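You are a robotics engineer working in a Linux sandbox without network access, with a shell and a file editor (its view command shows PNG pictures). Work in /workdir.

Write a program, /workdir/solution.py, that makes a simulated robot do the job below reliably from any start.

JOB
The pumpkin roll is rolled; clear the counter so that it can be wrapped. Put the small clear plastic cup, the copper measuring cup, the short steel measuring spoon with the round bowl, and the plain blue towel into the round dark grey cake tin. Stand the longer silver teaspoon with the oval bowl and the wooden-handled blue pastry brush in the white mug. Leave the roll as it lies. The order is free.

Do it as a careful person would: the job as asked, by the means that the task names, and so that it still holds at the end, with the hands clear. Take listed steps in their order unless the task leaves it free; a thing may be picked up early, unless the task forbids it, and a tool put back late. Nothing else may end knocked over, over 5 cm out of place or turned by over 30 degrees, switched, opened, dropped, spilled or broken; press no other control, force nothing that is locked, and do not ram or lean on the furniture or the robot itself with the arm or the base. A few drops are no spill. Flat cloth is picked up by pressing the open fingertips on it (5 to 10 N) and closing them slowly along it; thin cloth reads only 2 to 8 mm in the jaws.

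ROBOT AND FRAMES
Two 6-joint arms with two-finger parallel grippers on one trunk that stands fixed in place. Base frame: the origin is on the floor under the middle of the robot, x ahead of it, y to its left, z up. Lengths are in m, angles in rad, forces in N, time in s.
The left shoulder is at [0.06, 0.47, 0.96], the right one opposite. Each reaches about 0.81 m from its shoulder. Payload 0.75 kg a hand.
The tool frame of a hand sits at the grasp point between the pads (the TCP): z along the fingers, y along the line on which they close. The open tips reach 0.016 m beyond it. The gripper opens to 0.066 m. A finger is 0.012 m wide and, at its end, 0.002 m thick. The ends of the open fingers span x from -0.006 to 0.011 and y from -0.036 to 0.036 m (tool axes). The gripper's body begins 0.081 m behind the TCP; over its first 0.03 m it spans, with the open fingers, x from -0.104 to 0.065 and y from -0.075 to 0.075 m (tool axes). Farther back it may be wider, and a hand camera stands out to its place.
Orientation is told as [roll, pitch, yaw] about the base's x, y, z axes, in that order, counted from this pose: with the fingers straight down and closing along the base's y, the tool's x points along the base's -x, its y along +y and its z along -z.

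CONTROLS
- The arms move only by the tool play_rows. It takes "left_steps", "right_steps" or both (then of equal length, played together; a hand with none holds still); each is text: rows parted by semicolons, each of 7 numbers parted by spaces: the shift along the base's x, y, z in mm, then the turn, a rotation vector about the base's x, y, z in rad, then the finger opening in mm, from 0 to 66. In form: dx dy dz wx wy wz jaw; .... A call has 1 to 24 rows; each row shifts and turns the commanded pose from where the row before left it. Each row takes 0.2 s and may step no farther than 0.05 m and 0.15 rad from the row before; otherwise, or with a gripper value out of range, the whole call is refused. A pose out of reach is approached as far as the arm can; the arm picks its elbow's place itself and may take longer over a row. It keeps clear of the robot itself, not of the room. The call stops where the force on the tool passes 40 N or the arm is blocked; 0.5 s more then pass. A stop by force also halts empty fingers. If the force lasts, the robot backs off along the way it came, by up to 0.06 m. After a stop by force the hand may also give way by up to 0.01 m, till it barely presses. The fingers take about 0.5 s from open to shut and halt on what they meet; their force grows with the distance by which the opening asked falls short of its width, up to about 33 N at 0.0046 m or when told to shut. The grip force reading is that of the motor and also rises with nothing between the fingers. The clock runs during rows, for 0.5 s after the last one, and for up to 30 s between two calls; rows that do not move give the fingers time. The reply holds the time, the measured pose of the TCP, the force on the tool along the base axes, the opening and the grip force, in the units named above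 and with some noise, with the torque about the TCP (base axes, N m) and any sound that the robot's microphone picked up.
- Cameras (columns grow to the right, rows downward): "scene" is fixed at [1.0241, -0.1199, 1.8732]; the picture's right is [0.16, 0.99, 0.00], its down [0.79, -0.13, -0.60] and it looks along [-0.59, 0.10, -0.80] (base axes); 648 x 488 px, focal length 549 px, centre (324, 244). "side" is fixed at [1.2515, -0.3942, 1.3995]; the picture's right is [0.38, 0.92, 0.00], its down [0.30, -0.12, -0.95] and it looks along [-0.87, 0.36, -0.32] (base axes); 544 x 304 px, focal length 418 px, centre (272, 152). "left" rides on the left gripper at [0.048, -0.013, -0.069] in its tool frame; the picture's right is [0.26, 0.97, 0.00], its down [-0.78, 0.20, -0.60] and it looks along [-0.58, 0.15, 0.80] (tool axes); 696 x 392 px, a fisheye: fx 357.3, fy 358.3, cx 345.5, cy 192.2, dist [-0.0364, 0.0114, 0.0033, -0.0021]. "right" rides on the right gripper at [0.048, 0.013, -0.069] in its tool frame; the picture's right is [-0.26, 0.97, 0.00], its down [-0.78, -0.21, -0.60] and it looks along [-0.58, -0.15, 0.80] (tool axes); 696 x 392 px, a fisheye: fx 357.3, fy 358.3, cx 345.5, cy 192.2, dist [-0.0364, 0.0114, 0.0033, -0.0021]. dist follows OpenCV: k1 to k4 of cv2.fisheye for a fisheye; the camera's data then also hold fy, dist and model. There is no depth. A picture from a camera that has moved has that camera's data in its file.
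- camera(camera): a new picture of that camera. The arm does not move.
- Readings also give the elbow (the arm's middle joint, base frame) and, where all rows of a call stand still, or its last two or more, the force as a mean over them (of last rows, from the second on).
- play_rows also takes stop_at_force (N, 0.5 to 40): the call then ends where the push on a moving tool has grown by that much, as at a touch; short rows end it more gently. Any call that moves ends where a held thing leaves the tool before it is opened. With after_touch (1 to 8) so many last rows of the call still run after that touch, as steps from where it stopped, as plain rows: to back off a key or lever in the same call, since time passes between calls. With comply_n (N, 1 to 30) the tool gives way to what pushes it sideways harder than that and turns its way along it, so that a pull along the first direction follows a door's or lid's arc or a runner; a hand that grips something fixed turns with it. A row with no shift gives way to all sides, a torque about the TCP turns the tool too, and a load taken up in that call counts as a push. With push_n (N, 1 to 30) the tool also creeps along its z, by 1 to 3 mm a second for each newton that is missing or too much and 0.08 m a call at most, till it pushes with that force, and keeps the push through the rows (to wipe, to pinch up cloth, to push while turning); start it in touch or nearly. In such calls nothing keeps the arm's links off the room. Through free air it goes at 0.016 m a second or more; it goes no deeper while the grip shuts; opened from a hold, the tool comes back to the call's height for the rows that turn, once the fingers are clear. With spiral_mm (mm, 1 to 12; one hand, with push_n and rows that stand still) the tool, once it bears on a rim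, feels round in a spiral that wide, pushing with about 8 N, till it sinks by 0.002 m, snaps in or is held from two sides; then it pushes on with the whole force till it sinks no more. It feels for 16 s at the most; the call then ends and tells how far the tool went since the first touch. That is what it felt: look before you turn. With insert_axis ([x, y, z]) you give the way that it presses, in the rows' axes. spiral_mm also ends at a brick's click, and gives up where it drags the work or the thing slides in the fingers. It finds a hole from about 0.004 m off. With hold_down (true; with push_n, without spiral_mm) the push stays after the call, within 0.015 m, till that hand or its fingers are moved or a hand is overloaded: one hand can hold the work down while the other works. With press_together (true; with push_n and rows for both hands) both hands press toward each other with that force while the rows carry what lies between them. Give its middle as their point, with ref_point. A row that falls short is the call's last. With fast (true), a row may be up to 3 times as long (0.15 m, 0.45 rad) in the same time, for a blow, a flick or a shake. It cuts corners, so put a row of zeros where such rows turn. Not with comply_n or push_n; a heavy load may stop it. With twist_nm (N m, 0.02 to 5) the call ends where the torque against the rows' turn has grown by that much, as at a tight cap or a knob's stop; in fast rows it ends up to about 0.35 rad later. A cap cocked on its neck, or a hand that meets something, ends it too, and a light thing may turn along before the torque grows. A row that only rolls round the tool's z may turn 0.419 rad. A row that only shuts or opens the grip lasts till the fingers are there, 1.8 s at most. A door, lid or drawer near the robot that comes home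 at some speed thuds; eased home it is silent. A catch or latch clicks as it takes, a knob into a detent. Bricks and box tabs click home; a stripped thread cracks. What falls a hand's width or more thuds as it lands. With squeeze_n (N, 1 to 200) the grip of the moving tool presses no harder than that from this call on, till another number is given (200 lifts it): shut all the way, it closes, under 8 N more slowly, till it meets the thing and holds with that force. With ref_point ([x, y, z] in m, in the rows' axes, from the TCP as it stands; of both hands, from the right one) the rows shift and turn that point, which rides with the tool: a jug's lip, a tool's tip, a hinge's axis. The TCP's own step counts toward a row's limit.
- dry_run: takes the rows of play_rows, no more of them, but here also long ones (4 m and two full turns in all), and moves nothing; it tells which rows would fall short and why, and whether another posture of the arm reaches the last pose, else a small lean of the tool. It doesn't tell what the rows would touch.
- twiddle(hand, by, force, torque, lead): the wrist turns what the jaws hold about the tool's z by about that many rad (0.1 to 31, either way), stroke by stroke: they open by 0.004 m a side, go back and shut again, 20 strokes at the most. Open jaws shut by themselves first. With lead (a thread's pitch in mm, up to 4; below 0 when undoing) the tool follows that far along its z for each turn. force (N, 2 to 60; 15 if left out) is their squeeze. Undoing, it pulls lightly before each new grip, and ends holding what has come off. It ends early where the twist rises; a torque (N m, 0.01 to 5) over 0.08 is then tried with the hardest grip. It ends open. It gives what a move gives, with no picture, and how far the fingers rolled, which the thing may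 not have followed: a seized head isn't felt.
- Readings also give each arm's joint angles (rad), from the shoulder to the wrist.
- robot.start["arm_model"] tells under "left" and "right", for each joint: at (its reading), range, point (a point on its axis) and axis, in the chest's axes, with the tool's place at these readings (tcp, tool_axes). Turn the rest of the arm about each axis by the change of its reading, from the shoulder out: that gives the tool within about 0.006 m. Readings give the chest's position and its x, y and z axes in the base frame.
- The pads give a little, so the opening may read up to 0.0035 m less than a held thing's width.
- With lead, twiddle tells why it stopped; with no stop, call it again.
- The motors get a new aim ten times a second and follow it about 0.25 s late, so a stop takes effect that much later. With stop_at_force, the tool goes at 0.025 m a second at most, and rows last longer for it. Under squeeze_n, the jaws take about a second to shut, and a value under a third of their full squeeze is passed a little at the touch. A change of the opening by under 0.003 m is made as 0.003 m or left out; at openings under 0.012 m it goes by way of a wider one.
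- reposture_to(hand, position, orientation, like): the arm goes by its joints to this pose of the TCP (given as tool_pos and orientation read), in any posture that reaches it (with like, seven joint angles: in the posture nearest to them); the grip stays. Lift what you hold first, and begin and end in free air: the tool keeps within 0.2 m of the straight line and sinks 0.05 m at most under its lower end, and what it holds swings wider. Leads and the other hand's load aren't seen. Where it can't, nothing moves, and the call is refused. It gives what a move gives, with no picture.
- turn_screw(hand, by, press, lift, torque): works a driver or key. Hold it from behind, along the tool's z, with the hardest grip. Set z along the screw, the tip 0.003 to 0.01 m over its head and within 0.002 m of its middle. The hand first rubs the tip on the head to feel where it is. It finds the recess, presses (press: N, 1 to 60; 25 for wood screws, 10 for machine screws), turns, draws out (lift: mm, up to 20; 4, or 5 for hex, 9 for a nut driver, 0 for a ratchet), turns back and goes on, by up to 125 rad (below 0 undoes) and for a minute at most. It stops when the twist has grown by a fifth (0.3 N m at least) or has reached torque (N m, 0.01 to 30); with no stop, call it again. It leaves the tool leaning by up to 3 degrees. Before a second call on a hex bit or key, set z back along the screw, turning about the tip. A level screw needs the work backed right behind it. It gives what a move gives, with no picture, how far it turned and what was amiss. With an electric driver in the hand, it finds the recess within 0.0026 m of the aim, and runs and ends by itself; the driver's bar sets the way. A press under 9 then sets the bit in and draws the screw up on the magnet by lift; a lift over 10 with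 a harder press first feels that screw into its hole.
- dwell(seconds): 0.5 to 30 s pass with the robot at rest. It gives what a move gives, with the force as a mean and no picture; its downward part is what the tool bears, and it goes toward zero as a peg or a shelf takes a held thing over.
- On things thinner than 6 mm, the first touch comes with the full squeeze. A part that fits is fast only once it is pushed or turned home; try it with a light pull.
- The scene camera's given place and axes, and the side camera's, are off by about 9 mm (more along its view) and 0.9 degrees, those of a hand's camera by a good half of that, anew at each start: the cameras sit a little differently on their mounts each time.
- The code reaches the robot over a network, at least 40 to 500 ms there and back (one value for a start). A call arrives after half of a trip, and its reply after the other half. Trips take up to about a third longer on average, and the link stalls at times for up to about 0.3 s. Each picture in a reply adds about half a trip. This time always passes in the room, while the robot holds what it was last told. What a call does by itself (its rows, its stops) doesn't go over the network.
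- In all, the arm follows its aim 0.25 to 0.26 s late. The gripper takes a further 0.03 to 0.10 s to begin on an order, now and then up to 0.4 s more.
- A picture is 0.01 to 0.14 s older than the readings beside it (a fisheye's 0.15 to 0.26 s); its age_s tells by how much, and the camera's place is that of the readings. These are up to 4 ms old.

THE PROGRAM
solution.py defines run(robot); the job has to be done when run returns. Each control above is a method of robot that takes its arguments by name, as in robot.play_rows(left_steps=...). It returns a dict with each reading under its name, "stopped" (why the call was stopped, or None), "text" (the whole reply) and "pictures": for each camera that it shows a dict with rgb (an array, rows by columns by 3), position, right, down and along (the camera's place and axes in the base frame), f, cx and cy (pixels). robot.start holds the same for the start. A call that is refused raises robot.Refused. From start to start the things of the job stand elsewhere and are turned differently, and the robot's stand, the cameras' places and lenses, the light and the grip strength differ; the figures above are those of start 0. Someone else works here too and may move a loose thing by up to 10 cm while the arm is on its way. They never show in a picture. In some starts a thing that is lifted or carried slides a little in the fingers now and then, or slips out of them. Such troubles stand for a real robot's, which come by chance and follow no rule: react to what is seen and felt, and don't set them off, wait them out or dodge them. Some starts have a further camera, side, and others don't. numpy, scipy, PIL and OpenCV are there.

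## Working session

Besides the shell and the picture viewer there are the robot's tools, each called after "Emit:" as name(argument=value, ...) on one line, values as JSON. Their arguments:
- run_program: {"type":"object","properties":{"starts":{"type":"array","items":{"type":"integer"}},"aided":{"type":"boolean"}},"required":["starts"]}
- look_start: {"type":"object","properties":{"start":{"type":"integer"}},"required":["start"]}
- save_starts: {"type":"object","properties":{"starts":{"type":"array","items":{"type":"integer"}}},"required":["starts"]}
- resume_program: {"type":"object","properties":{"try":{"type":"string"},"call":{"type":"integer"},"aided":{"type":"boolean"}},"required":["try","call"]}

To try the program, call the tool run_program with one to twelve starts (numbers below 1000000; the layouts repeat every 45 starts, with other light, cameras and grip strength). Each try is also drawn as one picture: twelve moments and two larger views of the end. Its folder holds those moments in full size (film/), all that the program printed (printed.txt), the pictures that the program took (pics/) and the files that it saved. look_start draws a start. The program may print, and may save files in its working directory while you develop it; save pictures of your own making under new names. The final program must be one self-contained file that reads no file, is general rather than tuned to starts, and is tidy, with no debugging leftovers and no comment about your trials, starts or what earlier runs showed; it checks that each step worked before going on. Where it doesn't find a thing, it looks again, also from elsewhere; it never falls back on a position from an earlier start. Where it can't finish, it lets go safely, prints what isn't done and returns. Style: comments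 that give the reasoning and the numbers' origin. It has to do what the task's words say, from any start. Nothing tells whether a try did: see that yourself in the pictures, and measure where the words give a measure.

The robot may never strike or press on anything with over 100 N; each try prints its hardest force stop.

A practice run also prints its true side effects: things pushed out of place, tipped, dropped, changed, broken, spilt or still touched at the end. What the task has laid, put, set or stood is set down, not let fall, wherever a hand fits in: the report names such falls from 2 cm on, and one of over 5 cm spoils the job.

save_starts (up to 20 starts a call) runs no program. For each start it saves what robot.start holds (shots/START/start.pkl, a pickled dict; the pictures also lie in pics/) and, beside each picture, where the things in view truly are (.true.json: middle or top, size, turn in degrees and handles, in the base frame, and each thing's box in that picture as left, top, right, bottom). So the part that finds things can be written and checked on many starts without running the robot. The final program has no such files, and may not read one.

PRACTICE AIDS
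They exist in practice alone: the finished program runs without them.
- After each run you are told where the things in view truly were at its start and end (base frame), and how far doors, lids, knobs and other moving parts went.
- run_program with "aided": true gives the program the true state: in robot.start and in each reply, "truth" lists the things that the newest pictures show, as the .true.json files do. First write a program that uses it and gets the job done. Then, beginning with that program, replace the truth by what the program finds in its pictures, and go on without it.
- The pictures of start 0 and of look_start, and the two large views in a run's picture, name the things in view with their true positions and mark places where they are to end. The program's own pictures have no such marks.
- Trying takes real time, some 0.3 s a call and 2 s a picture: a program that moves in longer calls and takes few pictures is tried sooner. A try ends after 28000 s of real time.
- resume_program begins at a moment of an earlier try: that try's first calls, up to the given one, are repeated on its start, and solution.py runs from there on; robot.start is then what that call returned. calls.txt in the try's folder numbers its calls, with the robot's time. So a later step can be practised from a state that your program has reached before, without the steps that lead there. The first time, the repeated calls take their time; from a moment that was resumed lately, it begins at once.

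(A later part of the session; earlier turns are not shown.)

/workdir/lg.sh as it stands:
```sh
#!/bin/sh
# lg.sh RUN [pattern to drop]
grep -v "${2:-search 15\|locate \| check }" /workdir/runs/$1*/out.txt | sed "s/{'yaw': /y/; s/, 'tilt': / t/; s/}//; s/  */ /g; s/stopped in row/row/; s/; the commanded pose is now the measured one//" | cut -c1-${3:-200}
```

```bash
cd /workdir && cat src/i_plan.py src/j_watch.py
```

```text
# ---------------------------------------------------------------- planning


AWKWARD, FORBIDDEN = 10, 50     # costs; an easy grip or drop costs 1 to 3
WITHDRAW = 0.06         # so far back the fingers are free of a handle that crosses them at a slant


class Options:
    """Arrays that describe many ways to grip or set down a thing: the tool's pose (tcp, axes),
    the way from there `back` to where the hand hovers, the fingers' `opening` and a `cost`."""

    def __init__(self, **arrays):
        self.__dict__.update(arrays)

    def __len__(self):
        return len(self.cost)

    def __getitem__(self, index):
        return Options(**{name: array[index] for name, array in vars(self).items()})

    def __add__(self, other):
        return Options(**{name: np.concatenate([array, vars(other)[name]]) for name, array in vars(self).items()})

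    def alone(self):
        """One option, as an array of one."""
        return Options(**{name: np.array([value]) for name, value in vars(self).items()})

    def best(self, count, limit=FORBIDDEN):
        order = np.argsort(self.cost)[:count]
        return self[order[self.cost[order] < limit]]


def crowding(gap, least, scale):
    """The cost of a gap: forbidden under `least`, and fading over `scale` from there."""
    return 3 * np.exp(np.minimum((least - gap) / scale, 5)) + FORBIDDEN * (gap < least)


def stretching(q):
    """The cost of a posture. As the elbow straightens, its friction reads as an ever greater
    force on the tool, which reaches the robot's 40 N stop at a bend of about 0.35 rad."""
    return crowding(slack(q), 0.01, 0.06) + 2 * (0.4 / np.maximum(q[..., 2] - CRANK, 0.2)) ** 4


def appraise(arm, options, room, load=None, count=40):
    """The most promising options, with the cost of coming near the arm's limits or anything else."""
    shares = np.array([0, 0.15, 0.35, 0.65, 1])[:, None, None]
    options = options[options.cost < FORBIDDEN]
    options.q = arm.solve(options.tcp + shares * options.back, options.axes).swapaxes(0, 1)
    options.cost = options.cost + stretching(options.q).max(1)
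    options = options.best(60 * count)

    def touching(options, stations, few):
        """The hand arrives within about 3 mm; the clouds' spacing hides 2 mm more of a load."""
        pose = arm.pose(options.q[:, stations])
        fingers = finger_points(options.opening)[:, None, ::7 if few else 1]
        cost = crowding(room.least(carried(fingers, *pose)), 0.003, 0.004)
        if load is not None:
            points = carried(load[:40 if few else None], *pose)
            cost += crowding(Room(room.firm).least(points), 0.004, 0.003)
            cost += 8 * np.exp(-Room(room.loose).least(points) / 0.004)
        return cost

    # A first sifting by a few points saves most of the work.
    options = options[np.argsort(options.cost + touching(options, [0], True))[:8 * count]]
    options.cost += crowding(room.body_gap(arm, options.q[:, 0]), 0.004, 0.008)
    rough = options.cost + touching(options, [0, 2, 3], True)
    for chosen in np.split(np.argsort(rough), range(count, len(rough), count)):
        batch = options[chosen]
        batch.cost += touching(batch, range(5), False)
        batch.cost += crowding(room.body_gap(arm, batch.q[:, 2:]).min(1), 0.004, 0.002)
        if (batch.cost < FORBIDDEN).any() or (rough[chosen] > FORBIDDEN).any():
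            break
    return batch.best(count, np.inf)


def grips(thing, choices):
    """Ways to grip a lying thing, one for each row of six choices between -1 and 1."""
    place, side, slanted, pitch, turn, skew = np.clip(choices, -1, 0.999).T
    x, z, width, is_round = thing.kind.grips[np.int_((place + 1) / 2 * len(thing.kind.grips))].T
    point = thing.world(np.stack([x, 0 * x, z], -1))
    # The fingers close across a handle, and at 0.2 rad out of level both tips still meet it. Round
    # a round body they may turn freely about its axis, and on a cup that lies on its side they may
    # close askew, up to across its corners.
    tipped = 0.4 * (skew - np.clip(skew, -0.5, 0.5)) * (1 - is_round)
    pitch, turn, skew = 1.08 * pitch, turn * is_round, skew * is_round
    on_side, upside_down = abs(thing.axes[2, 2]) < 0.7, is_round * (thing.axes[2, 2] < -0.7)
    azimuth = thing.yaw + np.pi * (side > 0) + (0.8 * skew if on_side else np.pi / 2 * turn)
    roll = 0.55 * turn if on_side else 0.3 * skew * upside_down + tipped
    axes = about(2, azimuth) @ about(0, roll) @ about(1, pitch) @ DOWN
    width += 0.01 * np.abs(skew) * on_side
    opening = np.minimum(width + 0.02, OPEN)
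    # The thing lies 13 mm behind the fingertips if the counter allows. Beside a round body these
    # stay 3 mm above it, but beside a flat handle they are aimed into it, so that they surely touch.
    tcp = point - axes @ (0.0025, 0, 0.003)
    lowest = carried(finger_points(np.where(upside_down, width, opening), [.016]), tcp, axes)[..., 2].min(1)
    raised = np.maximum(thing.level + np.where(is_round, 0.003, -0.001) - lowest, 0)
    # A cup that is upside down narrows upward and squirts out of the pads, unless one at least
    # bears on its very rim: the tips' lowest corners go down on the counter, just past its middle.
    tips = carried(finger_points(0, [.016]), tcp, axes)
    weight = np.exp((tips[..., 2].min(1, keepdims=True) - tips[..., 2]) / 0.001)[..., None]
    corner = (tips * weight).sum(1) / weight.sum(1) - 0.003 * axes[..., 2]
    tcp += np.where(upside_down[:, None], np.c_[(point - corner)[:, :2], thing.level - 0.002 - lowest],
                    raised[:, None] * UP)
    back = 0.06 * unit(unit(UP - axes[:, 2:, 1] * axes[..., 1]) - (slanted[:, None] > 0) * axes[..., 2])
    cost = 0.8 * pitch ** 2 + 0.2 * (slanted > 0) + 3 * np.linalg.norm(point - thing.cloud.mean(0), axis=1)
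    cost += 3 * roll ** 2 + 1.5 * skew ** 2 + (raised / 0.003) ** 2 if on_side else 30 * roll ** 2
    return Options(tcp=tcp, axes=axes, back=back, opening=opening, cost=cost + 10 * np.abs(tipped),
                   point=point, width=width, choices=choices)


def good_grips(arm, thing, room):
    """The ways in which this arm can take the thing, the cheapest first: random ones, and more
    of them near the best of these."""
    def appraised(choices, count):
        options = appraise(arm, grips(thing, choices), room, count=count)
        # The open fingers must not come down on the thing itself.
        fingers = carried(finger_points(options.opening)[:, None], *arm.pose(options.q[:, :3]))
        options.cost += crowding(Room([thing]).least(fingers), 0.003, 0.002)
        return options.best(count, np.inf)

    options = appraised(RANDOM.uniform(-1, 1, (4000 if thing.kind.grips[:, 3].any() else 1200, 6)), 300)
    if len(options) and options.cost[0] > 3:
        options += appraised(RANDOM.choice(options.choices[:10], 1000) + RANDOM.normal(0, 0.07, (1000, 6)), 40)
    return options.best(len(options))


def suited(options, thing, home):
    """A utensil goes into the mug head down: head up it is top-heavy, and its head can catch on the
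    fingers. These stay above the rim, so 0.1 m of it have to lie below them."""
    along = (options.point - thing.position) @ thing.axes[:, 0]
    return options[(along - thing.kind.span[0] > 0.1) | (home.kind is TIN)]


def into_tin(choices, arm, held, grip, tin):
    """Ways to set a held thing down on the floor of the tin, one for each row of choices."""
    count = len(choices)
    # The rim is in the way of a slanted hand, so the hand rights itself partly and the thing tips.
    righted = np.arccos(np.clip(-grip.axes[2, 2], -1, 1)) * np.abs(choices[:, :1])
    axes = (about(2, np.pi * choices[:, 1])
            @ rot(righted * unit(np.cross(UP, grip.axes[:, 2]) + (1e-9, 0, 0))) @ grip.axes)
    cloud = np.vstack([held.cloud[:80], finger_points(grip.opening, [.016])]) @ inverse(axes)
    offset = 0.07 * choices[:, 2:5] * (1, 1, 0)
    tcp = tin.middle + offset
    tcp[:, 2] = TIN_FLOOR + 0.002 - cloud[..., 2].min(1)
    level = held.cloud[:80] @ grip.axes[2]
    sinking = cloud[:, :80, 2].mean(1) - cloud[..., 2].min(1) - (level.mean() - level.min())
    # Things go to the wall, and rather to the far one, which suits a slanted hand. That leaves
    # room for the next ones.
    cost = ((sinking / 0.008) ** 2 + righted[:, 0] ** 2 + 3 - 30 * np.linalg.norm(offset, axis=1)
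            - 10 * offset @ unit(tin.middle - SHOULDER[arm.side]))
    cost[np.linalg.norm((offset[:, None] + cloud)[..., :2], axis=-1).max(1) > TIN_INSIDE - 0.005] = np.inf
    return Options(tcp=tcp, axes=axes, back=np.tile(UP * (TIN_RIM - TIN_FLOOR + 0.025), (count, 1)),
                   opening=np.full(count, min(grip.width + 0.012, OPEN)), cost=cost)


def into_mug(choices, arm, held, grip, mug):
    """Ways to stand a held utensil on the floor of the mug, one for each row of choices."""
    count, axis = len(choices), mug.middle * (1, 1, 0)
    foot, way = 0.022 * choices[:, :3] * (1, 1, 0), heading(np.pi * choices[:, 2])
    lean = 0.016 + 0.014 * choices[:, 3]
    position, turned = standing(held.kind, foot + (MUG_FLOOR + 0.005) * UP,
                                foot + lean[:, None] * way + MUG_RIM * UP, np.pi * choices[:, 4])
    axes = turned @ held.axes.T
    cloud = carried(held.kind.cloud[:60], position, turned)
    inside = cloud[..., 2] < MUG_RIM
    wall = MUG_INSIDE - (np.linalg.norm(cloud[..., :2], axis=-1) * inside).max(1)
    # Leaning by about 8 degrees, it tips that way until it meets the rim, and its foot stays put.
    fall = np.sqrt(np.maximum(MUG_INSIDE ** 2 - np.cross(foot, way)[:, 2] ** 2, 0)) - (foot * way).sum(1)
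    cost = ((lean - 0.012) / 0.008) ** 2 + (fall / 0.04) ** 2 + 2 * np.maximum(axes[:, 2, 2] + 0.4, 0)
    if held.kind is TEASPOON:       # it comes first, and leaves one half of the mug to the brush
        side = unit(2 * foot + fall[:, None] * way)
        cost += (np.where(inside, 0.008 - apply(cloud, side), 0).max(1) / 0.005) ** 2
    cost[(wall < 0.004) | (axes[:, 2, 2] > 0.05)] = np.inf
    tcp, back = axis + position - axes @ held.position, np.tile((MUG_RIM - MUG_FLOOR + 0.015) * UP, (count, 1))
    withdrawn = np.array([tcp, tcp + back]) - WITHDRAW * axes[..., 2]
    cost += crowding(slack(arm.solve(withdrawn, axes)).min(0), 0, 0.02)
    return Options(tcp=tcp, axes=axes, back=back, opening=np.full(count, grip.width + 0.024), cost=cost)


def drops(arm, held, grip, home, room, spreads=(0.15, 0.05), like=None):
    """The cheapest way in which this arm can put a held thing into its home, or None. Random ones
    are tried, or those near `like`, and then others ever nearer to the best of them."""
    choices = RANDOM.uniform(-1, 1, (3000 if home.kind is TIN else 20000, 5))
    if like is not None:
        choices = np.vstack([like.choices, like.choices + RANDOM.normal(0, 0.1, (600, 5)), choices])
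    for spread in *spreads, 0:
        options = (into_tin if home.kind is TIN else into_mug)(choices, arm, held, grip, home)
        options.choices = choices
        options = appraise(arm, options, room, held.cloud)
        if not len(options):
            return None
        best = options.choices[:5]
        choices = np.vstack([best, RANDOM.choice(best, 600) + RANDOM.normal(0, spread, (600, 5))])
    return options[0] if options.cost[0] < FORBIDDEN else None


def within_reach(arms, home):
    """The arms whose fingertips get to this home, the nearest first."""
    distance = {arm: np.linalg.norm(home.middle - SHOULDER[arm.side]) for arm in arms}
    return [arm for arm in sorted(arms, key=distance.get) if distance[arm] < 0.83]


def direct_plan(arms, thing, home, room, tries=8):
    """The cheapest way to take the thing straight to its home: (cost, arm, grip, drop)."""
    best = np.inf, None, None, None
    for arm in within_reach(arms, home):
        options = suited(good_grips(arm, thing, room), thing, home)
        for _ in range(tries):
            if not len(options) or options.cost[0] + 2 > best[0]:
                break
            grip = options[0]
            drop = drops(arm, thing.seen_from(grip.tcp, grip.axes), grip, home, room, [0.12])
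            if drop is not None and grip.cost + drop.cost < best[0]:
                best = grip.cost + drop.cost, arm, grip, drop
            # The next one to be tried has to differ in place or direction.
            options = options[(np.linalg.norm(options.point - grip.point, axis=1) > 0.025)
                              | (np.linalg.norm(options.axes - grip.axes, axis=(1, 2)) > 0.4)]
    return best


def pinches(towel, count=3000):
    """Ways to pinch up the towel: at its middle, closing along its long side. It then hangs
    as a fold that is only as wide as its short side, and so fits into the tin."""
    middle = towel.mean(0)
    x, y, _ = np.linalg.svd(towel - middle, full_matrices=False)[2][0]
    dx, dy, turn, pitch = RANDOM.normal(0, 1, (4, count)) * RANDOM.uniform(0, 2, count)
    azimuth = np.arctan2(-x, y) + np.pi * RANDOM.integers(2, size=count) + 0.3 * turn
    tcp = middle + np.c_[0.012 * dx, 0.012 * dy, np.full(count, 0.026)]
    return Options(tcp=tcp, axes=tool_axes(azimuth, 0.15 * pitch), back=np.tile(0.1 * UP, (count, 1)),
                   opening=np.full(count, OPEN), cost=dx ** 2 + dy ** 2 + turn ** 2 + pitch ** 2)


def towel_drops(tin, count=4000):
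    """Ways to lower the hanging towel into the middle of the tin, as far as the fingers can go."""
    offset = RANDOM.uniform(-1, 1, (count, 3)) * (0.015, 0.015, 0.025) + 0.025 * UP
    tilt, azimuth, roll = RANDOM.uniform((0, -1.5, -np.pi), (0.8, 1.5, np.pi), (count, 3)).T
    # At the hover its hem is 15 mm above the rim.
    tcp = tin.middle * (1, 1, 0) + (TOP + 0.05) * UP + offset
    back = (TIN_RIM + 0.125 - tcp[:, 2:]) * UP
    cost = ((offset / (0.01, 0.01, 0.02)) ** 2).sum(1) + 3 * tilt ** 2
    return Options(tcp=tcp, axes=tool_axes(azimuth, tilt, roll), back=back,
                   opening=np.full(count, 0.035), cost=cost)


def onto_counter(options, thing, target):
    """These grips, moved along with the thing to the target."""
    turn = target.axes @ thing.axes.T
    moved = options[:]
    moved.tcp = target.position + (options.tcp - thing.position) @ turn.T + 0.002 * UP
    moved.axes, moved.back = turn @ options.axes, options.back @ turn.T
    moved.index = np.arange(len(options))
    return moved


def free_places(thing, bare, room, count=30000):
    """Random poses in which the thing would lie on bare counter and 15 mm clear of everything,
    with a cost for lying near the counter's edge or near other things."""
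    inside = distance_transform_edt(np.pad(bare, 1))[1:-1, 1:-1] * COUNTER.cell
    cells = np.argwhere(inside > 0.015)
    spot = COUNTER.at(RANDOM.choice(cells, count) + RANDOM.uniform(-0.5, 0.5, (count, 2)))
    yaw, model = RANDOM.uniform(-np.pi, np.pi, count), Thing.lying(thing.kind, np.zeros(3), 0, thing.rest)
    position = spot * (1, 1, 0) + about(2, yaw) @ model.position
    axes = about(2, yaw) @ model.axes
    cloud = carried(thing.kind.cloud[:20], position, axes)
< truncated lines 267-278 >
... + stretching(arm.solve(tcp, turn @ options.axes))
    return cost.min(1, initial=FORBIDDEN)


def relay_plan(arms, taker, thing, home, room, bare, tries=6):
    """A way to lay the thing down where the `taker` can go on with it:
    (cost of both moves, arm, grip, place)."""
    givers = {arm: good_grips(arm, thing, room).best(150) for arm in arms}
    places = free_places(thing, bare, room)
    places = places[RANDOM.permutation(len(places))[:4000]]
    places.total = places.cost + np.min([strain(arm, options[::4], thing, places)
                                         for arm, options in givers.items()], 0)
    places = places[places.total < FORBIDDEN]
    takes = suited(grips(thing, RANDOM.uniform(-1, 1, (300, 6))), thing, home)
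    places.total += strain(taker, takes[:100], thing, places)
    places = places[np.argsort(places.total)]
    places = places[places.total < FORBIDDEN]
    best = np.inf, None, None, None
    while len(places) and tries > 0:
        place = places[0]
        target = Thing.lying(thing.kind, place.spot, place.yaw, thing.rest)
        ways = [(way.cost[0], arm, options[way.index[0]]) for arm, options in givers.items()
                for way in [appraise(arm, onto_counter(options, thing, target), room, count=8).best(1)]
                if len(way)]
        cost, arm, grip = min(ways, key=lambda way: way[0], default=best[:1] + (None, None))
        cost += place.cost + direct_plan([taker], target, home, room, 3)[0] if ways else np.inf
        if cost < best[0]:
            best = cost, arm, grip, target
        tries -= 1 if np.isfinite(cost) else 0.15
        # The next one to be tried has to differ in place or direction.
        places = places[apart(places.spot, place.spot) / 0.04 + np.abs(wrap(places.yaw - place.yaw)) / 0.5 > 1]
    return best


# ---------------------------------------------------------------- keeping track of the counter

# Here the hands hide nothing of the counter from the scene camera.
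PARKING = {'left': np.array([0.30, 0.42, 1.17]), 'right': np.array([0.30, -0.40, 1.17])}
# The stretch of counter that each hand's camera surveys: its ends in x and in y.
BEAT = {'left': ((0.36, 0.70), (-0.1, 0.3)), 'right': ((0.42, 0.72), (-0.4, 0.12))}
HOME = {CLEAR_CUP: TIN, COPPER_CUP: TIN, MEASURING_SPOON: TIN, TEASPOON: MUG, BRUSH: MUG}
SIMILAR = {CLEAR_CUP, MEASURING_SPOON, TEASPOON}        # in colour and in the size of their bowls


def sure(thing, least=0.38):
    """In two close views a thing scores 0.42 or more and a look-alike 0.37 at most."""
    return thing is not None and thing.score > least and thing.seen > 0.8


def spots_over(x, y, spacing=0.03):
    return np.stack(combinations(np.arange(*x, spacing), np.arange(*y, spacing), [TOP]), -1)


class Kitchen:
    """The two arms, what is known of the counter, and the ways to look at it."""

    def __init__(self, robot):
        self.robot = robot
        self.arms = [Arm(robot, side) for side in SHOULDER]
        self.things = {}            # by kind, as last seen; not what is in a hand
        self.stowed = set()         # the kinds that are in their homes
        self.lost = set()           # those that are no longer where they were last seen
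        self.towel = None           # points on it
        self.snags = []             # where the present load has come down on something
        self.nudge = np.zeros(6)    # of the scene camera
        # Until the counter has been surveyed, all of it counts as taken up to the mug's height.
        self.clutter = Field(box((0.3, 0.9), (-0.6, 0.8), (TOP, MUG_RIM), 0.02), 0.02)
        self.surveyed, self.ours, self.slab = [], [], None

    def others(self, *kinds):
        return [thing for kind, thing in self.things.items() if kind not in kinds]

    def room(self, arm=None, without=None, postures=()):
        """What is in the way. For a given arm that includes the other one, also in `postures`."""
        beside = [other.field(*postures) for other in self.arms if arm and other is not arm]
        return Room([self.clutter] + beside + self.others(without, *self.stowed),
                    [thing for thing in self.others() if thing.kind in self.stowed] + self.snags, self.sway())

    def sway(self):
        """The standing brush is a long lever on the mug, and may have swung round since it was seen."""
        if MUG in self.things and BRUSH in self.stowed | self.lost:
            return [Thing(SWAY, self.things[MUG].position, LEVEL)]
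        return []

    def move(self, arm, goal, urgent=False):
        arm.follow(route(arm, goal, self.room(arm), urgent))

    def park(self, but=None):
        """Take the free arms out of the way."""
        for arm in self.arms:
            if arm is not but and not arm.parked and not arm.held:
                self.move(arm, arm.solve(PARKING[arm.side], DOWN), urgent=True)
                arm.parked = True

    def screens(self, but=None, loads=True):
        """What hides the counter from the cameras."""
        hulls = [hull for arm in self.arms if arm is not but for hull in arm.hulls()]
        return hulls + [hull for arm in self.arms if arm.held and loads
                        for hull in arm.held.carried(*arm.pose(arm.q)).hulls]

    def scene(self, loads=True):
        view = View(self.robot.camera(camera='scene')['pictures']['scene'], None, self.screens(None, loads))
        view.nudge = self.nudge
        view.place()
        return view

    def picture(self, arm, loads=True):
        return arm.picture(self.screens(arm, loads))

    def look(self, spots, count=2, distance=0.19):
        """New views of these spots, by a free hand if one can see them, and by the scene camera."""
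        def reluctance(arm):
            return apart(spots.mean(0), SHOULDER[arm.side]) + 0.15 * arm.parked + 10 * bool(arm.held)

        views = []
        for arm in sorted(self.arms, key=reluctance):
            with suppress(NoWay):
                while len(views) < count:
                    self.park(but=arm)
                    self.move(arm, best_view(arm, spots, views, self.room(arm), distance))
                    views.append(self.picture(arm))
        return views + [self.scene()]

    def tour(self, rolls, earlier=()):
        """Views of all the counter; different wrist angles tell the errors of the joints apart."""
        views = []
        for arm in self.arms:
            self.park(but=arm)
            for roll in rolls:
                own = [view for view in [*earlier, *views] if view.arm is arm]
                with suppress(NoWay):
                    self.move(arm, best_view(arm, spots_over(*BEAT[arm.side]), own, self.room(arm), 0.24, roll))
                    views.append(self.picture(arm))
        self.park()
        return views

    def survey(self):
        """Calibrate the arms on a round of pictures, and find everything in these."""
        views = []
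        for _ in range(3):
            views += self.tour((0, 1.3, 2.5, 0.6, -1.3, -2.5, -0.6), views)
            scene = self.scene()
            if calibrate(self.arms, [scene] + views):
                break
        else:
            raise Trouble('the cameras could not be calibrated')
        self.nudge, views = scene.nudge, [scene] + views
        # The large and the colourful first: they then cannot be taken for one of the spoons.
        for kind in TIN, MUG, BRUSH, COPPER_CUP, TEASPOON, MEASURING_SPOON, CLEAR_CUP:
            found = self.unrivalled(kind, views, self.others())
            if found and found[0].score > 0.25:
                self.things[kind] = found[0]
            if not found or not sure(found[0]):
                self.lost.add(kind)
        self.towel = find_towel(views, self.others())
        self.ours = [thing.cloud for thing in self.others()] + [self.towel] * (self.towel is not None)
        self.surveyed, self.slab = views, find_slab(views)
        self.clutter = clutter(views, self.slab, self.ours)
        self.check([scene])

    def worktop(self, thing):
        """The map of where this thing could be laid: the bare counter and its own place."""
        own = np.zeros(COUNTER.shape, np.uint8)
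        fill_hull(own, COUNTER.index(thing.cloud)[:, ::-1])
        return self.slab & (bare_counter([self.scene()]) | (cv2.dilate(own, np.ones((5, 5))) > 0))

    def note(self, thing):
        """Take down a thing's new pose; what is in it has moved along."""
        kind, before = thing.kind, self.things.get(thing.kind, thing)
        for inside in self.stowed:
            if HOME.get(inside) is kind:
                self.things[inside] = self.things[inside].shifted(thing.middle - before.middle)
        self.things[kind] = thing
        if self.clutter.distance(thing.cloud).min() < 0:      # the survey took it for clutter
            self.ours.append(thing.cloud)
            self.clutter = clutter(self.surveyed, self.slab, self.ours)

    def check(self, views):
        """Bring the things on the counter up to date; tells whether none of them has gone."""
        in_place = True
        for kind in [kind for kind in self.things if kind not in self.stowed | self.lost]:
            thing, others = self.things[kind], self.others(kind, *[TIN] * self.in_tin(kind))
            again = refit(thing, views, others)
            if sure(again):
                # A partial view must not spoil a pose that it bears out nearly as well.
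                if fit([thing], np.zeros((1, 3)), views, others, 0.001).score < 0.8 * again.score:
                    self.note(again)
            elif again and again.seen > 0.2 and again.score < 0.11:
                in_place = False
                self.lost.add(kind)
                for guess in self.candidates(kind, views, others, thing.middle)[:1]:
                    if guess.score > 0.25:
                        self.note(guess)
        return in_place

    def in_tin(self, kind):
        return self.things[kind].level == TIN_FLOOR

    def search_tin(self, kind, views):
        """The thing in the tin, or None. The things in there look much alike, so nearness to
        where it was last known has to help."""
        tin, last = self.things[TIN], self.things.get(kind, self.things[TIN])
        found = search(kind, [against_tin(view, tin) for view in views], self.others(kind, TIN),
                       TIN_FLOOR, tin.middle, TIN_INSIDE, 4)
        return max((thing for thing in found if thing.score > 0.22 and thing.seen > 0.7
                    and apart(thing.cloud, tin.middle).max() < TIN_INSIDE + 0.015),
                   key=lambda thing: thing.score - 3 * apart(thing.middle, last.middle), default=None)

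    def unrivalled(self, kind, views, others, near=None):
        """The likeliest places of a thing on the counter, but for those that a similar thing
        fits better whose own place is not known."""
        found = search(kind, views, others, near=near)
        placed = {kind, *self.stowed, *(thing.kind for thing in others)}
        placed |= {arm.held.kind for arm in self.arms if arm.held}
        for similar in SIMILAR - placed if kind in SIMILAR else ():
            for rival in search(similar, views, others, near=near)[:1]:
                found = [thing for thing in found
                         if thing.score > rival.score or apart(thing.middle, rival.middle) > 0.02]
        return found

    def candidates(self, kind, views, others, near=None):
        """The same, with what the survey took for clutter marked down as a likely look-alike."""
        found = self.unrivalled(kind, views, others, near)
        for thing in found:
            thing.score -= 0.1 * (np.median(self.clutter.distance(thing.cloud)) < 0.005)
        return sorted((thing for thing in found if thing.score > 0.17), key=lambda thing: -thing.score)

    def suspects(self, kind):
        """Where a thing may be: where it was, what the scene camera shows, what a new tour shows."""
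        last = [self.things[kind]] if kind in self.things else []
        if kind not in self.lost:
            yield from last
        self.park()
        shown = self.candidates(kind, [self.scene()], self.others(kind))[:2]
        yield from sorted(last + shown, key=lambda thing: -getattr(thing, 'score', 0.25))
        yield from self.candidates(kind, self.tour((0, 1.3, -1.3)) + [self.scene()], self.others(kind))[:3]

    def locate(self, kind):
        """Find a thing by new, close views. A poor match counts only if nothing else turns up:
        a spoon that juts out over the counter's edge has no better one."""
        thing, poor = None, []
        for suspect in self.suspects(kind):
            views = self.look(suspect.cloud[:20])
            found = self.candidates(kind, views, self.others(kind, *self.lost), suspect.middle)[:1]
            if found and sure(found[0], 0.28):
                thing = found[0]
            elif kind in HOME and TIN in self.things and apart(suspect.middle, self.things[TIN].middle) < 0.16:
                thing = self.search_tin(kind, views)
            if thing:
                break
            poor += [match for match in found if sure(match, 0.21)]
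        thing = thing or max(poor, key=lambda match: match.score, default=None)
        self.lost.discard(kind)
        if thing is None:
            gone = {kind} | {inside for inside in self.stowed if HOME.get(inside, TIN) is kind}
            self.things = {other.kind: other for other in self.others(*gone)}
            self.stowed -= gone
            raise NoWay('the %s was not found' % kind.name)
        self.note(thing)
        self.check(views)

    def catch_up(self):
        """Find whatever has been moved, for it may be in the way."""
        for kind in sorted(self.lost, key=lambda kind: -kind.radius):
            try:
                self.locate(kind)
            except Trouble as trouble:
                print(trouble)

    def home(self, kind):
        home = HOME.get(kind, TIN)
        if home not in self.things:
            self.locate(home)
        return self.things[home]

    def locate_towel(self):
        """Points on the towel, from a hand's view: the scene camera alone is up to 15 mm off."""
        for attempt in range(3):
            if attempt or self.towel is None:
                self.park()
                views = [self.scene()] + (self.tour((0, 1.3, -1.3)) if attempt == 2 else [])
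                self.towel = find_towel(views, self.others(TIN))
            if self.towel is not None:
                guess, views = self.towel.mean(0), self.look(spread_out(self.towel, 30), 1, 0.24)
                on_tin = apart(guess, self.home(TOWEL).middle) < TIN_INSIDE + 0.03      # after a miss
                self.towel = find_towel(views, self.others(TIN, *self.stowed - {BRUSH}), TIN_RIM if on_tin else TOP)
                if self.towel is not None and apart(self.towel.mean(0), guess) < (0.08 if on_tin else 0.03):
                    return self.check(views)
        raise NoWay('the towel was not found')
```

```bash
cd /workdir && cat src/f_things.py src/d_hand.py src/h_route.py
```

```text
# ---------------------------------------------------------------- the things of the job

LEVEL, FLIPPED = np.eye(3), about(0, np.pi)


def circle(z, radius, x=0.0, across=None, count=24):
    """A level circle, or an ellipse if `across` gives its half width."""
    return heading(np.arange(count) * 2 * np.pi / count) * (radius, across or radius, 0) + (x, 0, z)


def section(x, width, low, high):
    y = width / 2
    return np.array([(x, -y, low), (x, -y, high), (x, y, high), (x, y, low)])


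def spread_out(points, count):
    """Some of the points, each the farthest from those before it, so that the first few already
    outline the shape."""
    chosen, distance = [], np.linalg.norm(points - points.mean(0), axis=1) + 1
    for _ in range(count):
        chosen.append(points[distance.argmax()])
        distance = np.minimum(distance, np.linalg.norm(points - chosen[-1], axis=1))
    return np.array(chosen)


class Field:
    """A table of the distance from a cloud of balls of this radius."""

    REACH = 0.07

    def __init__(self, cloud, cell, radius=0.0):
        self.cell, self.low = cell, cloud.min(0) - self.REACH - radius
        self.size = cloud.max(0) + self.REACH + radius - self.low
        empty = np.ones((self.size / cell).astype(int) + 2, bool)
        empty[tuple(np.round((cloud - self.low) / cell).astype(int).T)] = False
        self.table = np.float32(distance_transform_edt(empty) * cell - radius)

    def distance(self, points):
        points = points - self.low
        inside = (points > 0) & (points < self.size)
        inside = inside[..., 0] & inside[..., 1] & inside[..., 2]
        distance = np.full(inside.shape, self.REACH)
        distance[inside] = map_coordinates(self.table, points[inside].T / self.cell, order=1)
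        return distance


class Kind:
    """The shape of a thing in its own axes, which start under the middle of its bowl or head,
    with x along its handle. Each part is (colour, outline, outline, ...), lofted between these.
    Each grip is (x, z, width, round): where the fingers take it, by a round body or a flat handle."""

    def __init__(self, name, *parts, rests=(LEVEL,), grips=(), squeeze=200):
        self.name, self.grips, self.squeeze = name, np.array(grips), squeeze
        self.rests = rests      # the ways it may lie
        self.parts = [(colour, [np.vstack(pair) for pair in zip(outlines, outlines[1:])])
                      for colour, *outlines in parts]
        surface = []
        for _, *outlines in parts:
            for a, b in zip(outlines, outlines[1:]):
                for outline in np.linspace(a, b, int(np.abs(b - a).max() / 0.002) + 2):
                    after = np.roll(outline, 1, 0)
                    steps = int(np.linalg.norm(after - outline, axis=1).max() / 0.002) + 1
                    surface += list(np.linspace(outline, after, steps, endpoint=False))
        self.cloud, self.field = spread_out(np.vstack(surface), 250), Field(np.vstack(surface), 0.002)
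        self.middle = self.parts[0][1][0].mean(0)
        self.radius = np.linalg.norm(self.cloud - self.middle, axis=1).max()
        self.span = self.cloud[:, 0].min(), self.cloud[:, 0].max()
        self.handled = self.span[1] > 1.2 * self.cloud[:, 1].max()
        self.colours = {colour: [hull for same, hulls in self.parts if same == colour for hull in hulls]
                        for colour, _ in self.parts if colour}


def cup_rests(slope):
    """Upside down, upright, or on its side, rolled at most until its tab meets the counter."""
    return [FLIPPED, LEVEL, *about(1, slope - np.pi / 2) @ about(2, np.linspace(-2.03, 2.03, 7))]


# All sizes were measured in calibrated pictures.
TIN_FLOOR, TIN_RIM, TIN_INSIDE = TOP + 0.004, TOP + 0.075, 0.095
MUG_FLOOR, MUG_RIM, MUG_INSIDE = TOP + 0.007, TOP + 0.095, 0.035
TIN = Kind('cake tin', ('dark', circle(0, .098), circle(.075, .103)),
           (None, circle(.004, TIN_INSIDE), circle(.075, .098)))
MUG = Kind('mug', ('pale', circle(0, .038), circle(.095, .039)),
           ('white', circle(.094, .039), circle(.095, .039)),
           (None, circle(.007, MUG_INSIDE), circle(.095, MUG_INSIDE)),
           ('pale', *(section(0, .013, .023, .031) @ about(1, -turn) * (1.2, 1, 1) + (.039, 0, .053)
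                      for turn in np.linspace(0, np.pi, 6))))
# The cups are squeezed lightly: plastic gives, and a hard grip pushes a tapered wall out of the pads.
CLEAR_CUP = Kind('clear cup', ('grey', circle(0, .017), circle(.033, .023)),
                 ('grey', section(.023, .014, .032, .033), section(.038, .014, .032, .033)),
                 rests=cup_rests(0.18), grips=[(0, .0165, .044, True)], squeeze=8)
COPPER_CUP = Kind('copper cup', ('copper', circle(0, .019), circle(.03, .028)),
                  ('copper', section(.028, .016, .029, .03), section(.046, .016, .029, .03)),
                  rests=cup_rests(0.29), grips=[(0, .015, .054, True)], squeeze=5)
MEASURING_SPOON = Kind('measuring spoon', ('steel', circle(0, .012), circle(.014, .018)),
                       ('steel', section(.018, .009, .011, .013), section(.066, .011, .009, .012)),
                       rests=(LEVEL, FLIPPED),
                       grips=[(0, .012, .036, True)] * 3 + [(x, .011, .009, False) for x in (.033, .04, .05)])
TEASPOON = Kind('teaspoon', ('steel', circle(.002, .014, 0, .009), circle(.009, .023, 0, .0145)),
                ('steel', section(.023, .005, .009, .011), section(.05, .006, .009, .011),
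                 section(.117, .01, .001, .003)),
                rests=(LEVEL, FLIPPED), grips=[(x, .008, .007, False) for x in (.04, .08, .09, .1)])
BRUSH = Kind('pastry brush',
             ('blue', section(-.027, .036, 0, .011), section(.027, .036, 0, .011)),
             ('wood', section(.027, .025, .001, .009), section(.08, .017, .001, .009),
              section(.179, .017, .001, .009)),
             grips=[(x, .005, .024 if x < .06 else .018, False) for x in (.045, .08, .095, .11, .13, .15)])
# The space above the mug in which the brush's handle may be, whichever way it leans.
SWAY = Kind('sway', (None, circle(.095, .04), circle(.21, .09), circle(.215, .001)))
# The towel as it hangs from the fingers, in tool axes.
TOWEL = Kind('towel', ('blue', circle(.016, .06, 0, .01), circle(.11, .08, 0, .04)))


def standing(kind, foot, top, spin):
    """Position and axes of a utensil whose head stands at `foot` and whose handle runs through `top`."""
    x, y, z = np.moveaxis(top - foot, -1, 0)
    azimuth, lean = np.arctan2(y, x), np.arctan2(np.hypot(x, y), z)
    axes = about(2, azimuth) @ about(1, lean) @ about(2, spin - azimuth) @ about(1, -np.pi / 2)
    return foot - axes @ (kind.span[0], 0, 0.005), axes


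class Thing:
    """A thing of known shape at a pose."""

    level = None        # the height of what it lies on

    def __init__(self, kind, position, axes):
        self.kind, self.position, self.axes = kind, position, axes

    @classmethod
    def lying(cls, kind, spot, yaw, rest=0, level=TOP):
        """With the middle of its first part over `spot`."""
        axes = about(2, yaw) @ kind.rests[rest]
        middle = axes @ kind.middle
        thing = cls(kind, np.r_[spot[:2] - middle[:2], level - (kind.cloud @ axes[2]).min()], axes)
        thing.yaw, thing.rest, thing.level = yaw, rest, level
        return thing

    def shifted(self, shift):
        thing = copy.copy(self)
        thing.position = self.position + shift
        return thing

    def carried(self, tcp, axes):
        """For a thing given in tool axes: where it is with the tool at this pose."""
        return Thing(self.kind, tcp + axes @ self.position, axes @ self.axes)

    def seen_from(self, tcp, axes):
        return Thing(self.kind, (self.position - tcp) @ axes, axes.T @ self.axes)

    def world(self, points):
        return self.position + points @ self.axes.T

    def distance(self, points):
        return self.kind.field.distance((points - self.position) @ self.axes)

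    @property
    def middle(self):
        return self.world(self.kind.middle)

    @property
    def foot(self):
        """The tip of a utensil's head."""
        return self.world(np.array([self.kind.span[0], 0, 0.005]))

    @property
    def cloud(self):
        return self.world(self.kind.cloud)

    @property
    def hulls(self):
        return [self.world(hull) for _, hulls in self.kind.parts for hull in hulls]


# ---------------------------------------------------------------- the hand's shape

OPEN = 0.066


def box(x, y, z, spacing):
    """Points on the faces of a box."""
    axes = [np.linspace(a, b, int(np.ceil((b - a) / spacing)) + 1) for a, b in (x, y, z)]
    points = np.stack(combinations(*axes), -1)
    return points[((points == points.min(0)) | (points == points.max(0))).any(1)]


# Sections through a finger, measured in pictures of the hand: z, the two edges in x, and the
# inner and outer face in y from the pad.
FINGER = np.array([[.016, -.003, .008, 0, .002], [-.02, -.018, .018, .002, .017],
                   [-.043, -.027, .027, .004, .025], [-.072, -.021, .021, .007, .029]])


def finger_points(opening, heights=(.016, .01, .003, -.005, -.013, -.022, -.032, -.043, -.057)):
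    """Points along the edges of both fingers, in tool axes, for one opening or an array of them."""
    z = np.array(heights)
    x0, x1, y0, y1 = (np.interp(-z, -FINGER[:, 0], column) for column in FINGER.T[1:])
    one = np.array([(x, y, z) for x in (x0, (x0 + x1) / 2, x1) for y in (y0, y1)])
    one = one.transpose(2, 0, 1).reshape(-1, 3) + np.multiply.outer(opening, [(0, 0.5, 0)])
    return np.concatenate([one, one * (1, -1, 1)], -2)


def palm_parts(side):
    """The finger rail, the camera, the housing opposite it, its bracket and the motor, in tool
    axes. The points lie close enough that a thin rim cannot slip in between them."""
    y = -.014 if side == 'left' else .014
    camera = [(x, y + dy, z) for x, z in ((.04, -.08), (.055, -.072), (.063, -.081), (.052, -.092), (.03, -.095))
              for dy in (-.008, .008)]
    return [box((-.022, .022), (-.076, .076), (-.107, -.072), .015), np.array(camera),
            box((-.107, -.055), (-.024, .024), (-.14, -.1), .014),
            box((-.045, .024), (-.02, .02), (-.134, -.112), .014),
            box((-.03, .03), (-.03, .03), (-.2, -.14), .02)]

# ---------------------------------------------------------------- keeping clear

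class Room:
    """What the hand has to keep clear of: the counter, `firm` shapes, and `loose` ones that a
    thing in the hand may nudge aside. It enters `shunned` ones only where it has to."""

    FAR = 0.035

    def __init__(self, firm=(), loose=(), shunned=()):
        self.firm, self.loose, self.shunned = list(firm), list(loose), list(shunned)

    def distance(self, points, radius=0.0):
        """Of balls from the nearest shape, up to FAR; the counter is not counted."""
        distance = np.full(points.shape[:-1], self.FAR)
        for shape in self.firm + self.loose:
            distance = np.minimum(distance, shape.distance(points) - radius)
        return distance

    def least(self, points):
        """The least distance for each entry of the first axis."""
        return self.distance(points).min(tuple(range(1, points.ndim - 1)))

    def gap(self, points, radius=0.0):
        """The least distance of each set of balls from the things and the counter."""
        return np.minimum(self.distance(points, radius), points[..., 2] - radius - TOP).min(-1)

    def body_gap(self, arm, q):
        """The same for the forearm (35 mm thick about its axis) and the hand but its fingers."""
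        elbow, wrist, tcp, axes = arm.chain(q)
        forearm = np.linspace(elbow, wrist, 8, axis=-2)
        return np.minimum(self.gap(forearm, 0.035), self.gap(carried(arm.palm, tcp, axes)))

    def whole_gap(self, arm, q):
        return np.minimum(self.body_gap(arm, q), self.gap(carried(arm.tip(), *arm.pose(q))))


def carried(points, tcp, axes):
    """Points given in tool axes, for each of the tool's poses."""
    return tcp[..., None, :] + points @ inverse(axes)


def route(arm, goal, room, urgent=False):
    """Joint waypoints to `goal` that keep 30 mm clear, or as much as the two ends allow. If they
    can, they also pass higher than the mug, for it may be moved while the arm is on its way.
    An `urgent` move takes the best way even if it is tight."""
    def faults(vias):
        """By how much this way comes too near, and a cost for keeping less than is wished."""
        path = densify(np.vstack([arm.q, vias, goal]), 0.03)
        tcp, axes = arm.pose(path)
        gone = np.r_[0, np.cumsum(np.linalg.norm(np.diff(tcp, axis=0), axis=1))]

        def lack(values, slope, enough):
            needed = np.minimum(values[0] + slope * gone, values[-1] + slope * (gone[-1] - gone))
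            return np.maximum(np.minimum(needed - 0.004, enough) - values, 0).max()

        gap, height = room.whole_gap(arm, path), carried(arm.tip(), tcp, axes)[..., 2].min(1)
        cost = lack(gap, 0.2, 0.03) + 0.2 * lack(height, 0.5, MUG_RIM + 0.01)
        if room.shunned:
            cost += lack(Room(room.shunned).whole_gap(arm, path), 0.2, 0.02)
        return lack(gap, 0.06, 0.014), cost

    low, high = np.minimum(LOW, arm.q), np.maximum(HIGH, arm.q)
    best, least = None, (np.inf, np.inf)
    # First up and over: a turn of the shoulder lifts the hand about 0.6 m a rad.
    for lifts in sorted(zip(*combinations(*[(0, .07, .14, .22, .32, .45)] * 2)), key=sum):
        first, last = np.array([arm.q, goal]) - np.outer(lifts, np.eye(6)[1])
        vias = np.clip([first, (first + last) / 2, last], low, high)
        too_near, cost = faults(vias)
        if (found := (too_near, cost + 0.005 * sum(lifts))) < least:
            best, least = vias, found
        if cost == 0:
            break
    # Then, if need be, random detours.
    for count in range(400):
        if least[0] == 0:
            break
        change = RANDOM.normal(0, (0.05, 0.12, 0.25)[count % 3], (3, 6)) * (RANDOM.random((3, 1)) < 0.6)
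        vias = np.clip(best + change, low, high)
        if (found := faults(vias)) < least:
            best, least = vias, found
    if least[0] > 0.001 and not urgent:
        raise NoWay('no free way for the %s arm' % arm.side)
    return np.vstack([best, goal])


def visibility(view, clear, points):
    pixels = np.round(view.project(points)).astype(int)
    return clear[np.clip(pixels[..., 1], 0, len(clear) - 1),
                 np.clip(pixels[..., 0], 0, clear.shape[1] - 1)]


def best_view(arm, spots, earlier, room, distance, roll=None):
    """Joint angles from which the hand's camera adds the most to the `earlier` views of `spots`.
    `roll` asks for a wrist angle."""
    random, count = np.random.default_rng(len(earlier)), 5000
    lens = arm.lens
    lens.opening = arm.opening
    lens.place()
    lens_tcp, lens_axes = arm.pose(lens.q)
    # The picture is free of the fingers from its top edge down to about row 120.
    eye, ray = lens.mount[0], lens.mount[1] @ lens.rays(np.array([lens.centre[0], 95]))
    target = spots[random.integers(len(spots), size=count)]
    outward = np.arctan2(*(target - SHOULDER[arm.side]).T[1::-1])
    axes = tool_axes(outward + random.uniform(-1.6, 1.6, count), random.uniform(-.3, 1.1, count),
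                     random.uniform(-np.pi, np.pi, count))
    tcp = target - apply(axes, eye + ray * distance * random.uniform(1, 1.5, (count, 1)))
    q = arm.solve(tcp, axes)
    usable = (slack(q) > 0.05) & (q[:, 2] > CRANK + 0.55) & ((axes @ ray)[:, 2] < -0.55)
    if roll is not None:
        usable &= np.abs(q[:, 5] - roll) < 0.6
    tcp, axes, q = (a[usable][:400] for a in (tcp, axes, q))
    sight = spots - (tcp + axes @ eye)[:, None]
    length, sight = np.linalg.norm(sight, axis=-1), unit(sight)
    worth = (visibility(lens, lens.unblocked(), lens_tcp + (spots - tcp[:, None]) @ axes @ lens_axes.T)
             * np.maximum(-sight[..., 2], 0) * np.minimum(1, distance / length))
    for view in earlier:
        # A second look is worth little from the same side and more from another.
        before = unit(spots - view.position)
        near = np.linalg.norm(spots - view.position, axis=-1) < 1.7 * distance
        apart = 1 - np.exp(-((sight - before) ** 2).sum(-1) / 0.2)
        worth *= np.where(near & (visibility(view, view.unblocked(), spots) > 0),
                          0.25 + 0.45 * apart, 1)
    worth /= 1 + 0.05 * np.abs(q - arm.q).max(1, keepdims=True)
    order = np.argsort(-worth.mean(1))
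    order = order[Room(room.firm + room.shunned, room.loose).whole_gap(arm, q[order]) > 0.03]
    order = order[:3000 // len(spots)]
    # Nothing may stand in the line of sight.
    lines = spots[:, None] + sight[order][:, :, None] * np.arange(0.025, distance, 0.01)[:, None]
    worth = (worth[order] * ramp(room.distance(lines).min(-1), 0.003, 0.012)).mean(1)
    if not worth.any():
        raise NoWay('no place to look from')
    return q[order[worth.argmax()]]
```

```bash
cd /workdir && ./lg.sh 027_start24 'search \| check \|locate ' 175 | head -120
```

```text
[ 50 88s] calibrate True 15 8s
[ 50 88s] towel (array([518.4, 560.1, 910. ]), 307.40000000000003) [0.519, 0.56, 0.912]
[ 50 88s] === stow clear cup
[ 59 139s] direct 4.9 ('left', 'tilt 20 roll -7 cost 3.1 open 66', 'x 0.000', 'drop', 'tilt 14 roll -5 cost 1.7 open 60') 1s
[ 66 149s] reach miss [-0.7 -0.6 1.6] turn [ 0.1 -0.1 -0. ] F [ 3.6 -1.2 6.4]
[ 67 151s] shut opening 45.8 grip 6.8
[ 68 153s] lifted opening 45.8
[ 68 153s] drop tilt 15 roll -5 cost 1.6 open 60 [539.7 321.7 941.9] lean 14 end 1
[ 74 163s] reach miss [-0.4 0.2 0.2] turn [-0.2 0.1 -0.1] F [ 2.3 -0.1 6.7]
[ 74 163s] let go at opening 45.8
[ 81 171s] === stow copper cup
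[ 88 181s] direct 4.4 ('left', 'tilt 29 roll 0 cost 2.1 open 66', 'x 0.000', 'drop', 'tilt 23 roll 0 cost 2.4 open 66') 1s
[ 96 196s] reach miss [-1.1 -0.2 3.2] turn [ 0. -0.3 -0.3] F [1.4 0.5 8.3]
[ 97 197s] shut opening 55.9 grip 3.3
[ 98 199s] lifted opening 55.9
[ 98 199s] drop tilt 27 roll 0 cost 2.2 open 66 [504. 402.9 936.1] lean 88 end 1
[ 99 206s] STOPPED row 24 (left hand): the held thing left the tool time: 205.9 left_tool_pos: [0.5075, 0.4034, 1.0322] left_orientation: [-0.042, -0.494, 1.568] left_force: [
[ 99 206s] PRINT the left arm stopped: row 24 (left hand): the held thing left the tool
[ 99 206s] let go at opening 39.5
[100 207s] === stow copper cup
[110 223s] === stow measuring spoon
[117 233s] direct 3.3 ('left', 'tilt 1 roll 0 cost 0.5 open 28', 'x 0.033', 'drop', 'tilt 0 roll 0 cost 2.8 open 20') 4s
[124 246s] reach miss [ 0.8 -0.9 0.9] turn [-0.1 0.3 0.1] F [ 8.1 -6.9 12.5]
[125 246s] shut opening 6.0 grip 24.2
[126 248s] lifted opening 6.0
[126 248s] drop tilt 0 roll 0 cost 2.8 open 20 [466.4 328.6 932.8] lean 88 end 1
[132 257s] reach miss [-0.5 0.8 -0.5] turn [ 0.4 -0.2 -0. ] F [2.5 0.9 6. ]
[132 257s] let go at opening 6.0
[139 266s] === stow teaspoon
[146 276s] direct 7.9 ('left', 'tilt 7 roll 0 cost 1.5 open 27', 'x 0.080', 'drop', 'tilt 92 roll 9 cost 6.3 open 31') 1s
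[153 288s] reach miss [-0.5 0.9 1.2] turn [-0.2 -0.2 0.3] F [ 2.4 -2.2 9.7]
[154 289s] shut opening 7.3 grip 23.8
[155 291s] lifted opening 7.3
[155 291s] drop tilt 92 roll 10 cost 5.6 open 31 [ 539.6 -80. 1027.1] lean 11 end 1
[161 307s] drop tilt 92 roll 9 cost 5.5 open 31 [ 540.6 -80.9 1027.5] lean 10 end 1
[165 311s] in hand teaspoon [ 556.2 -84. 1049.9] sc 0.43 seen 0.75 shift [ 0. -0. -0.] turn [-0. 0. -0.] TRUE@165 [ 551. -88. 1096.] y37.0 t86 0s
[169 319s] reach miss [ 1.5 0.3 -2.6] turn [0.1 0.2 0.2] F [-6.8 5.3 4. ]
[169 319s] let go at opening 7.3
[175 326s] standing teaspoon [556.3 -98.8 937.1] sc 0.25 seen 0.58 [ 554. -119.3 974.3] TRUE@175 [ 557. -111. 977.] y85.0 t68 1s
[175 326s] === stow pastry brush
[184 346s] direct inf None 2s
[187 357s] relay 9.6 ('left', 'tilt 33 roll 0 cost 0.5 open 38', 'pastry brush [503.8 155.9 915.5] yaw -110 rest 0') 7s
[188 357s] relay 11.9 ('left', 'tilt 2 roll 0 cost 0.8 open 44', 'pastry brush [479. 62.3 915.5] yaw 126 rest 0') 22s
[195 397s] reach miss [0.1 0.1 1.2] turn [ 0.1 -0.2 0.1] F [ 0.4 -3.5 10.7]
[196 398s] shut opening 17.2 grip 24.1
[197 400s] lifted opening 17.2
[202 411s] reach miss [-1.7 0.4 -0.5] turn [-0.2 -0.2 -0.1] F [-8.5 5.9 1.2]
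[202 411s] let go at opening 17.2
[204 414s] === stow pastry brush
[211 425s] direct 7.6 ('right', 'tilt 32 roll 0 cost 1.1 open 38', 'x 0.110', 'drop', 'tilt 61 roll -6 cost 6.5 open 41') 5s
[220 450s] reach miss [-1.3 0.8 2.6] turn [ 0.2 -0.2 0.2] F [-11.9 -15.2 4.2]
[221 451s] shut opening 15.6 grip 23.5
[222 453s] lifted opening 15.6
[222 453s] drop tilt 61 roll -4 cost 6.3 open 41 [ 559. -108.1 1056.5] lean 6 end 1
[227 464s] drop tilt 61 roll -4 cost 6.2 open 41 [ 559.1 -107.5 1056.5] lean 6 end 1
[231 467s] in hand pastry brush [ 581.4 -97.6 1051.1] sc 0.39 seen 0.89 shift [0. 0. 0.] turn [-0. 0. -0.] TRUE@231 [ 579. -101. 1125.] y56.0 t93 0s
[233 472s] reach miss [-2.7 -3. 77.4] turn [ 2.7 -3.1 0.1] F [12.4 16.2 17.4]
[234 474s] PRINT something is in the way of the pastry brush
[236 483s] drop tilt 61 roll 6 cost 8.4 open 41 [ 544.1 -93.1 1056. ] lean 7 end 1
[241 494s] drop tilt 64 roll 3 cost 7.2 open 41 [ 535.3 -97.8 1055.1] lean 7 end 1
[245 498s] in hand pastry brush [ 575.9 -94.4 1048.9] sc 0.47 seen 0.82 shift [ 6.6 -0. 11.2] turn [-0. 6.9 0. ] TRUE@245 [ 559. -93. 1122.] y2.0 t104 0s
[245 498s] drop tilt 56 roll 0 cost 6.7 open 41 [ 539. -103.8 1059.3] lean 6 end 1
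[249 503s] in hand pastry brush [ 562.5 -96.5 1045. ] sc 0.47 seen 0.89 shift [-0. 0. 0.] turn [-0. 0. -0.] TRUE@249 [ 557. -96. 1122.] y14.0 t96 0s
[253 510s] reach miss [-0.4 -0. -1. ] turn [-0. 0. -0.1] F [2.8 2.1 7.8]
[253 510s] let go at opening 15.6
[259 517s] standing pastry brush [ 564.3 -105.6 942.2] sc 0.25 seen 0.44 [ 544. -109.6 994.6] TRUE@259 [ 544. -108. 1011.] y25.0 t118 2s
[259 517s] === audit
[270 544s] === towel
[275 557s] towel (array([529.5, 553.6, 910. ]), 275.36) [0.519, 0.56, 0.912]
[275 557s] take the towel left tilt 0 roll 0 cost 0.2 open 66 [529.3 553.7 936. ]
[280 563s] towel lies True
[283 575s] STOPPED row 16 (left hand): the held thing left the tool time: 574.7 left_tool_pos: [0.5344, 0.5546, 0.9285] left_orientation: [-0.03, 0.003, 2.075] left_force: [3.
[283 575s] PRINT the left arm stopped: row 16 (left hand): the held thing left the tool
[283 575s] === towel
[288 580s] towel (array([529.7, 551.7, 910. ]), 260.76) [0.519, 0.559, 0.913]
[288 580s] take the towel left tilt 0 roll 0 cost 0.2 open 66 [529.5 551.6 936. ]
[294 590s] towel lies True
[300 606s] lower the towel into the tin left tilt 13 roll 9 cost 0.5 open 35 [501.4 352.7 961.6]
[307 617s] reach miss [0.4 1.5 0.2] turn [ 0.3 -0.1 -0.1] F [1.4 1.2 7.1]
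[307 617s] let go at opening 4.9
[314 628s] towel (array([470.2, 372.4, 985. ]), 98.32000000000001) [0.5, 0.353, 0.934]
[315 632s] PRINT The counter is cleared.
[315 632s] done cpu 127
```

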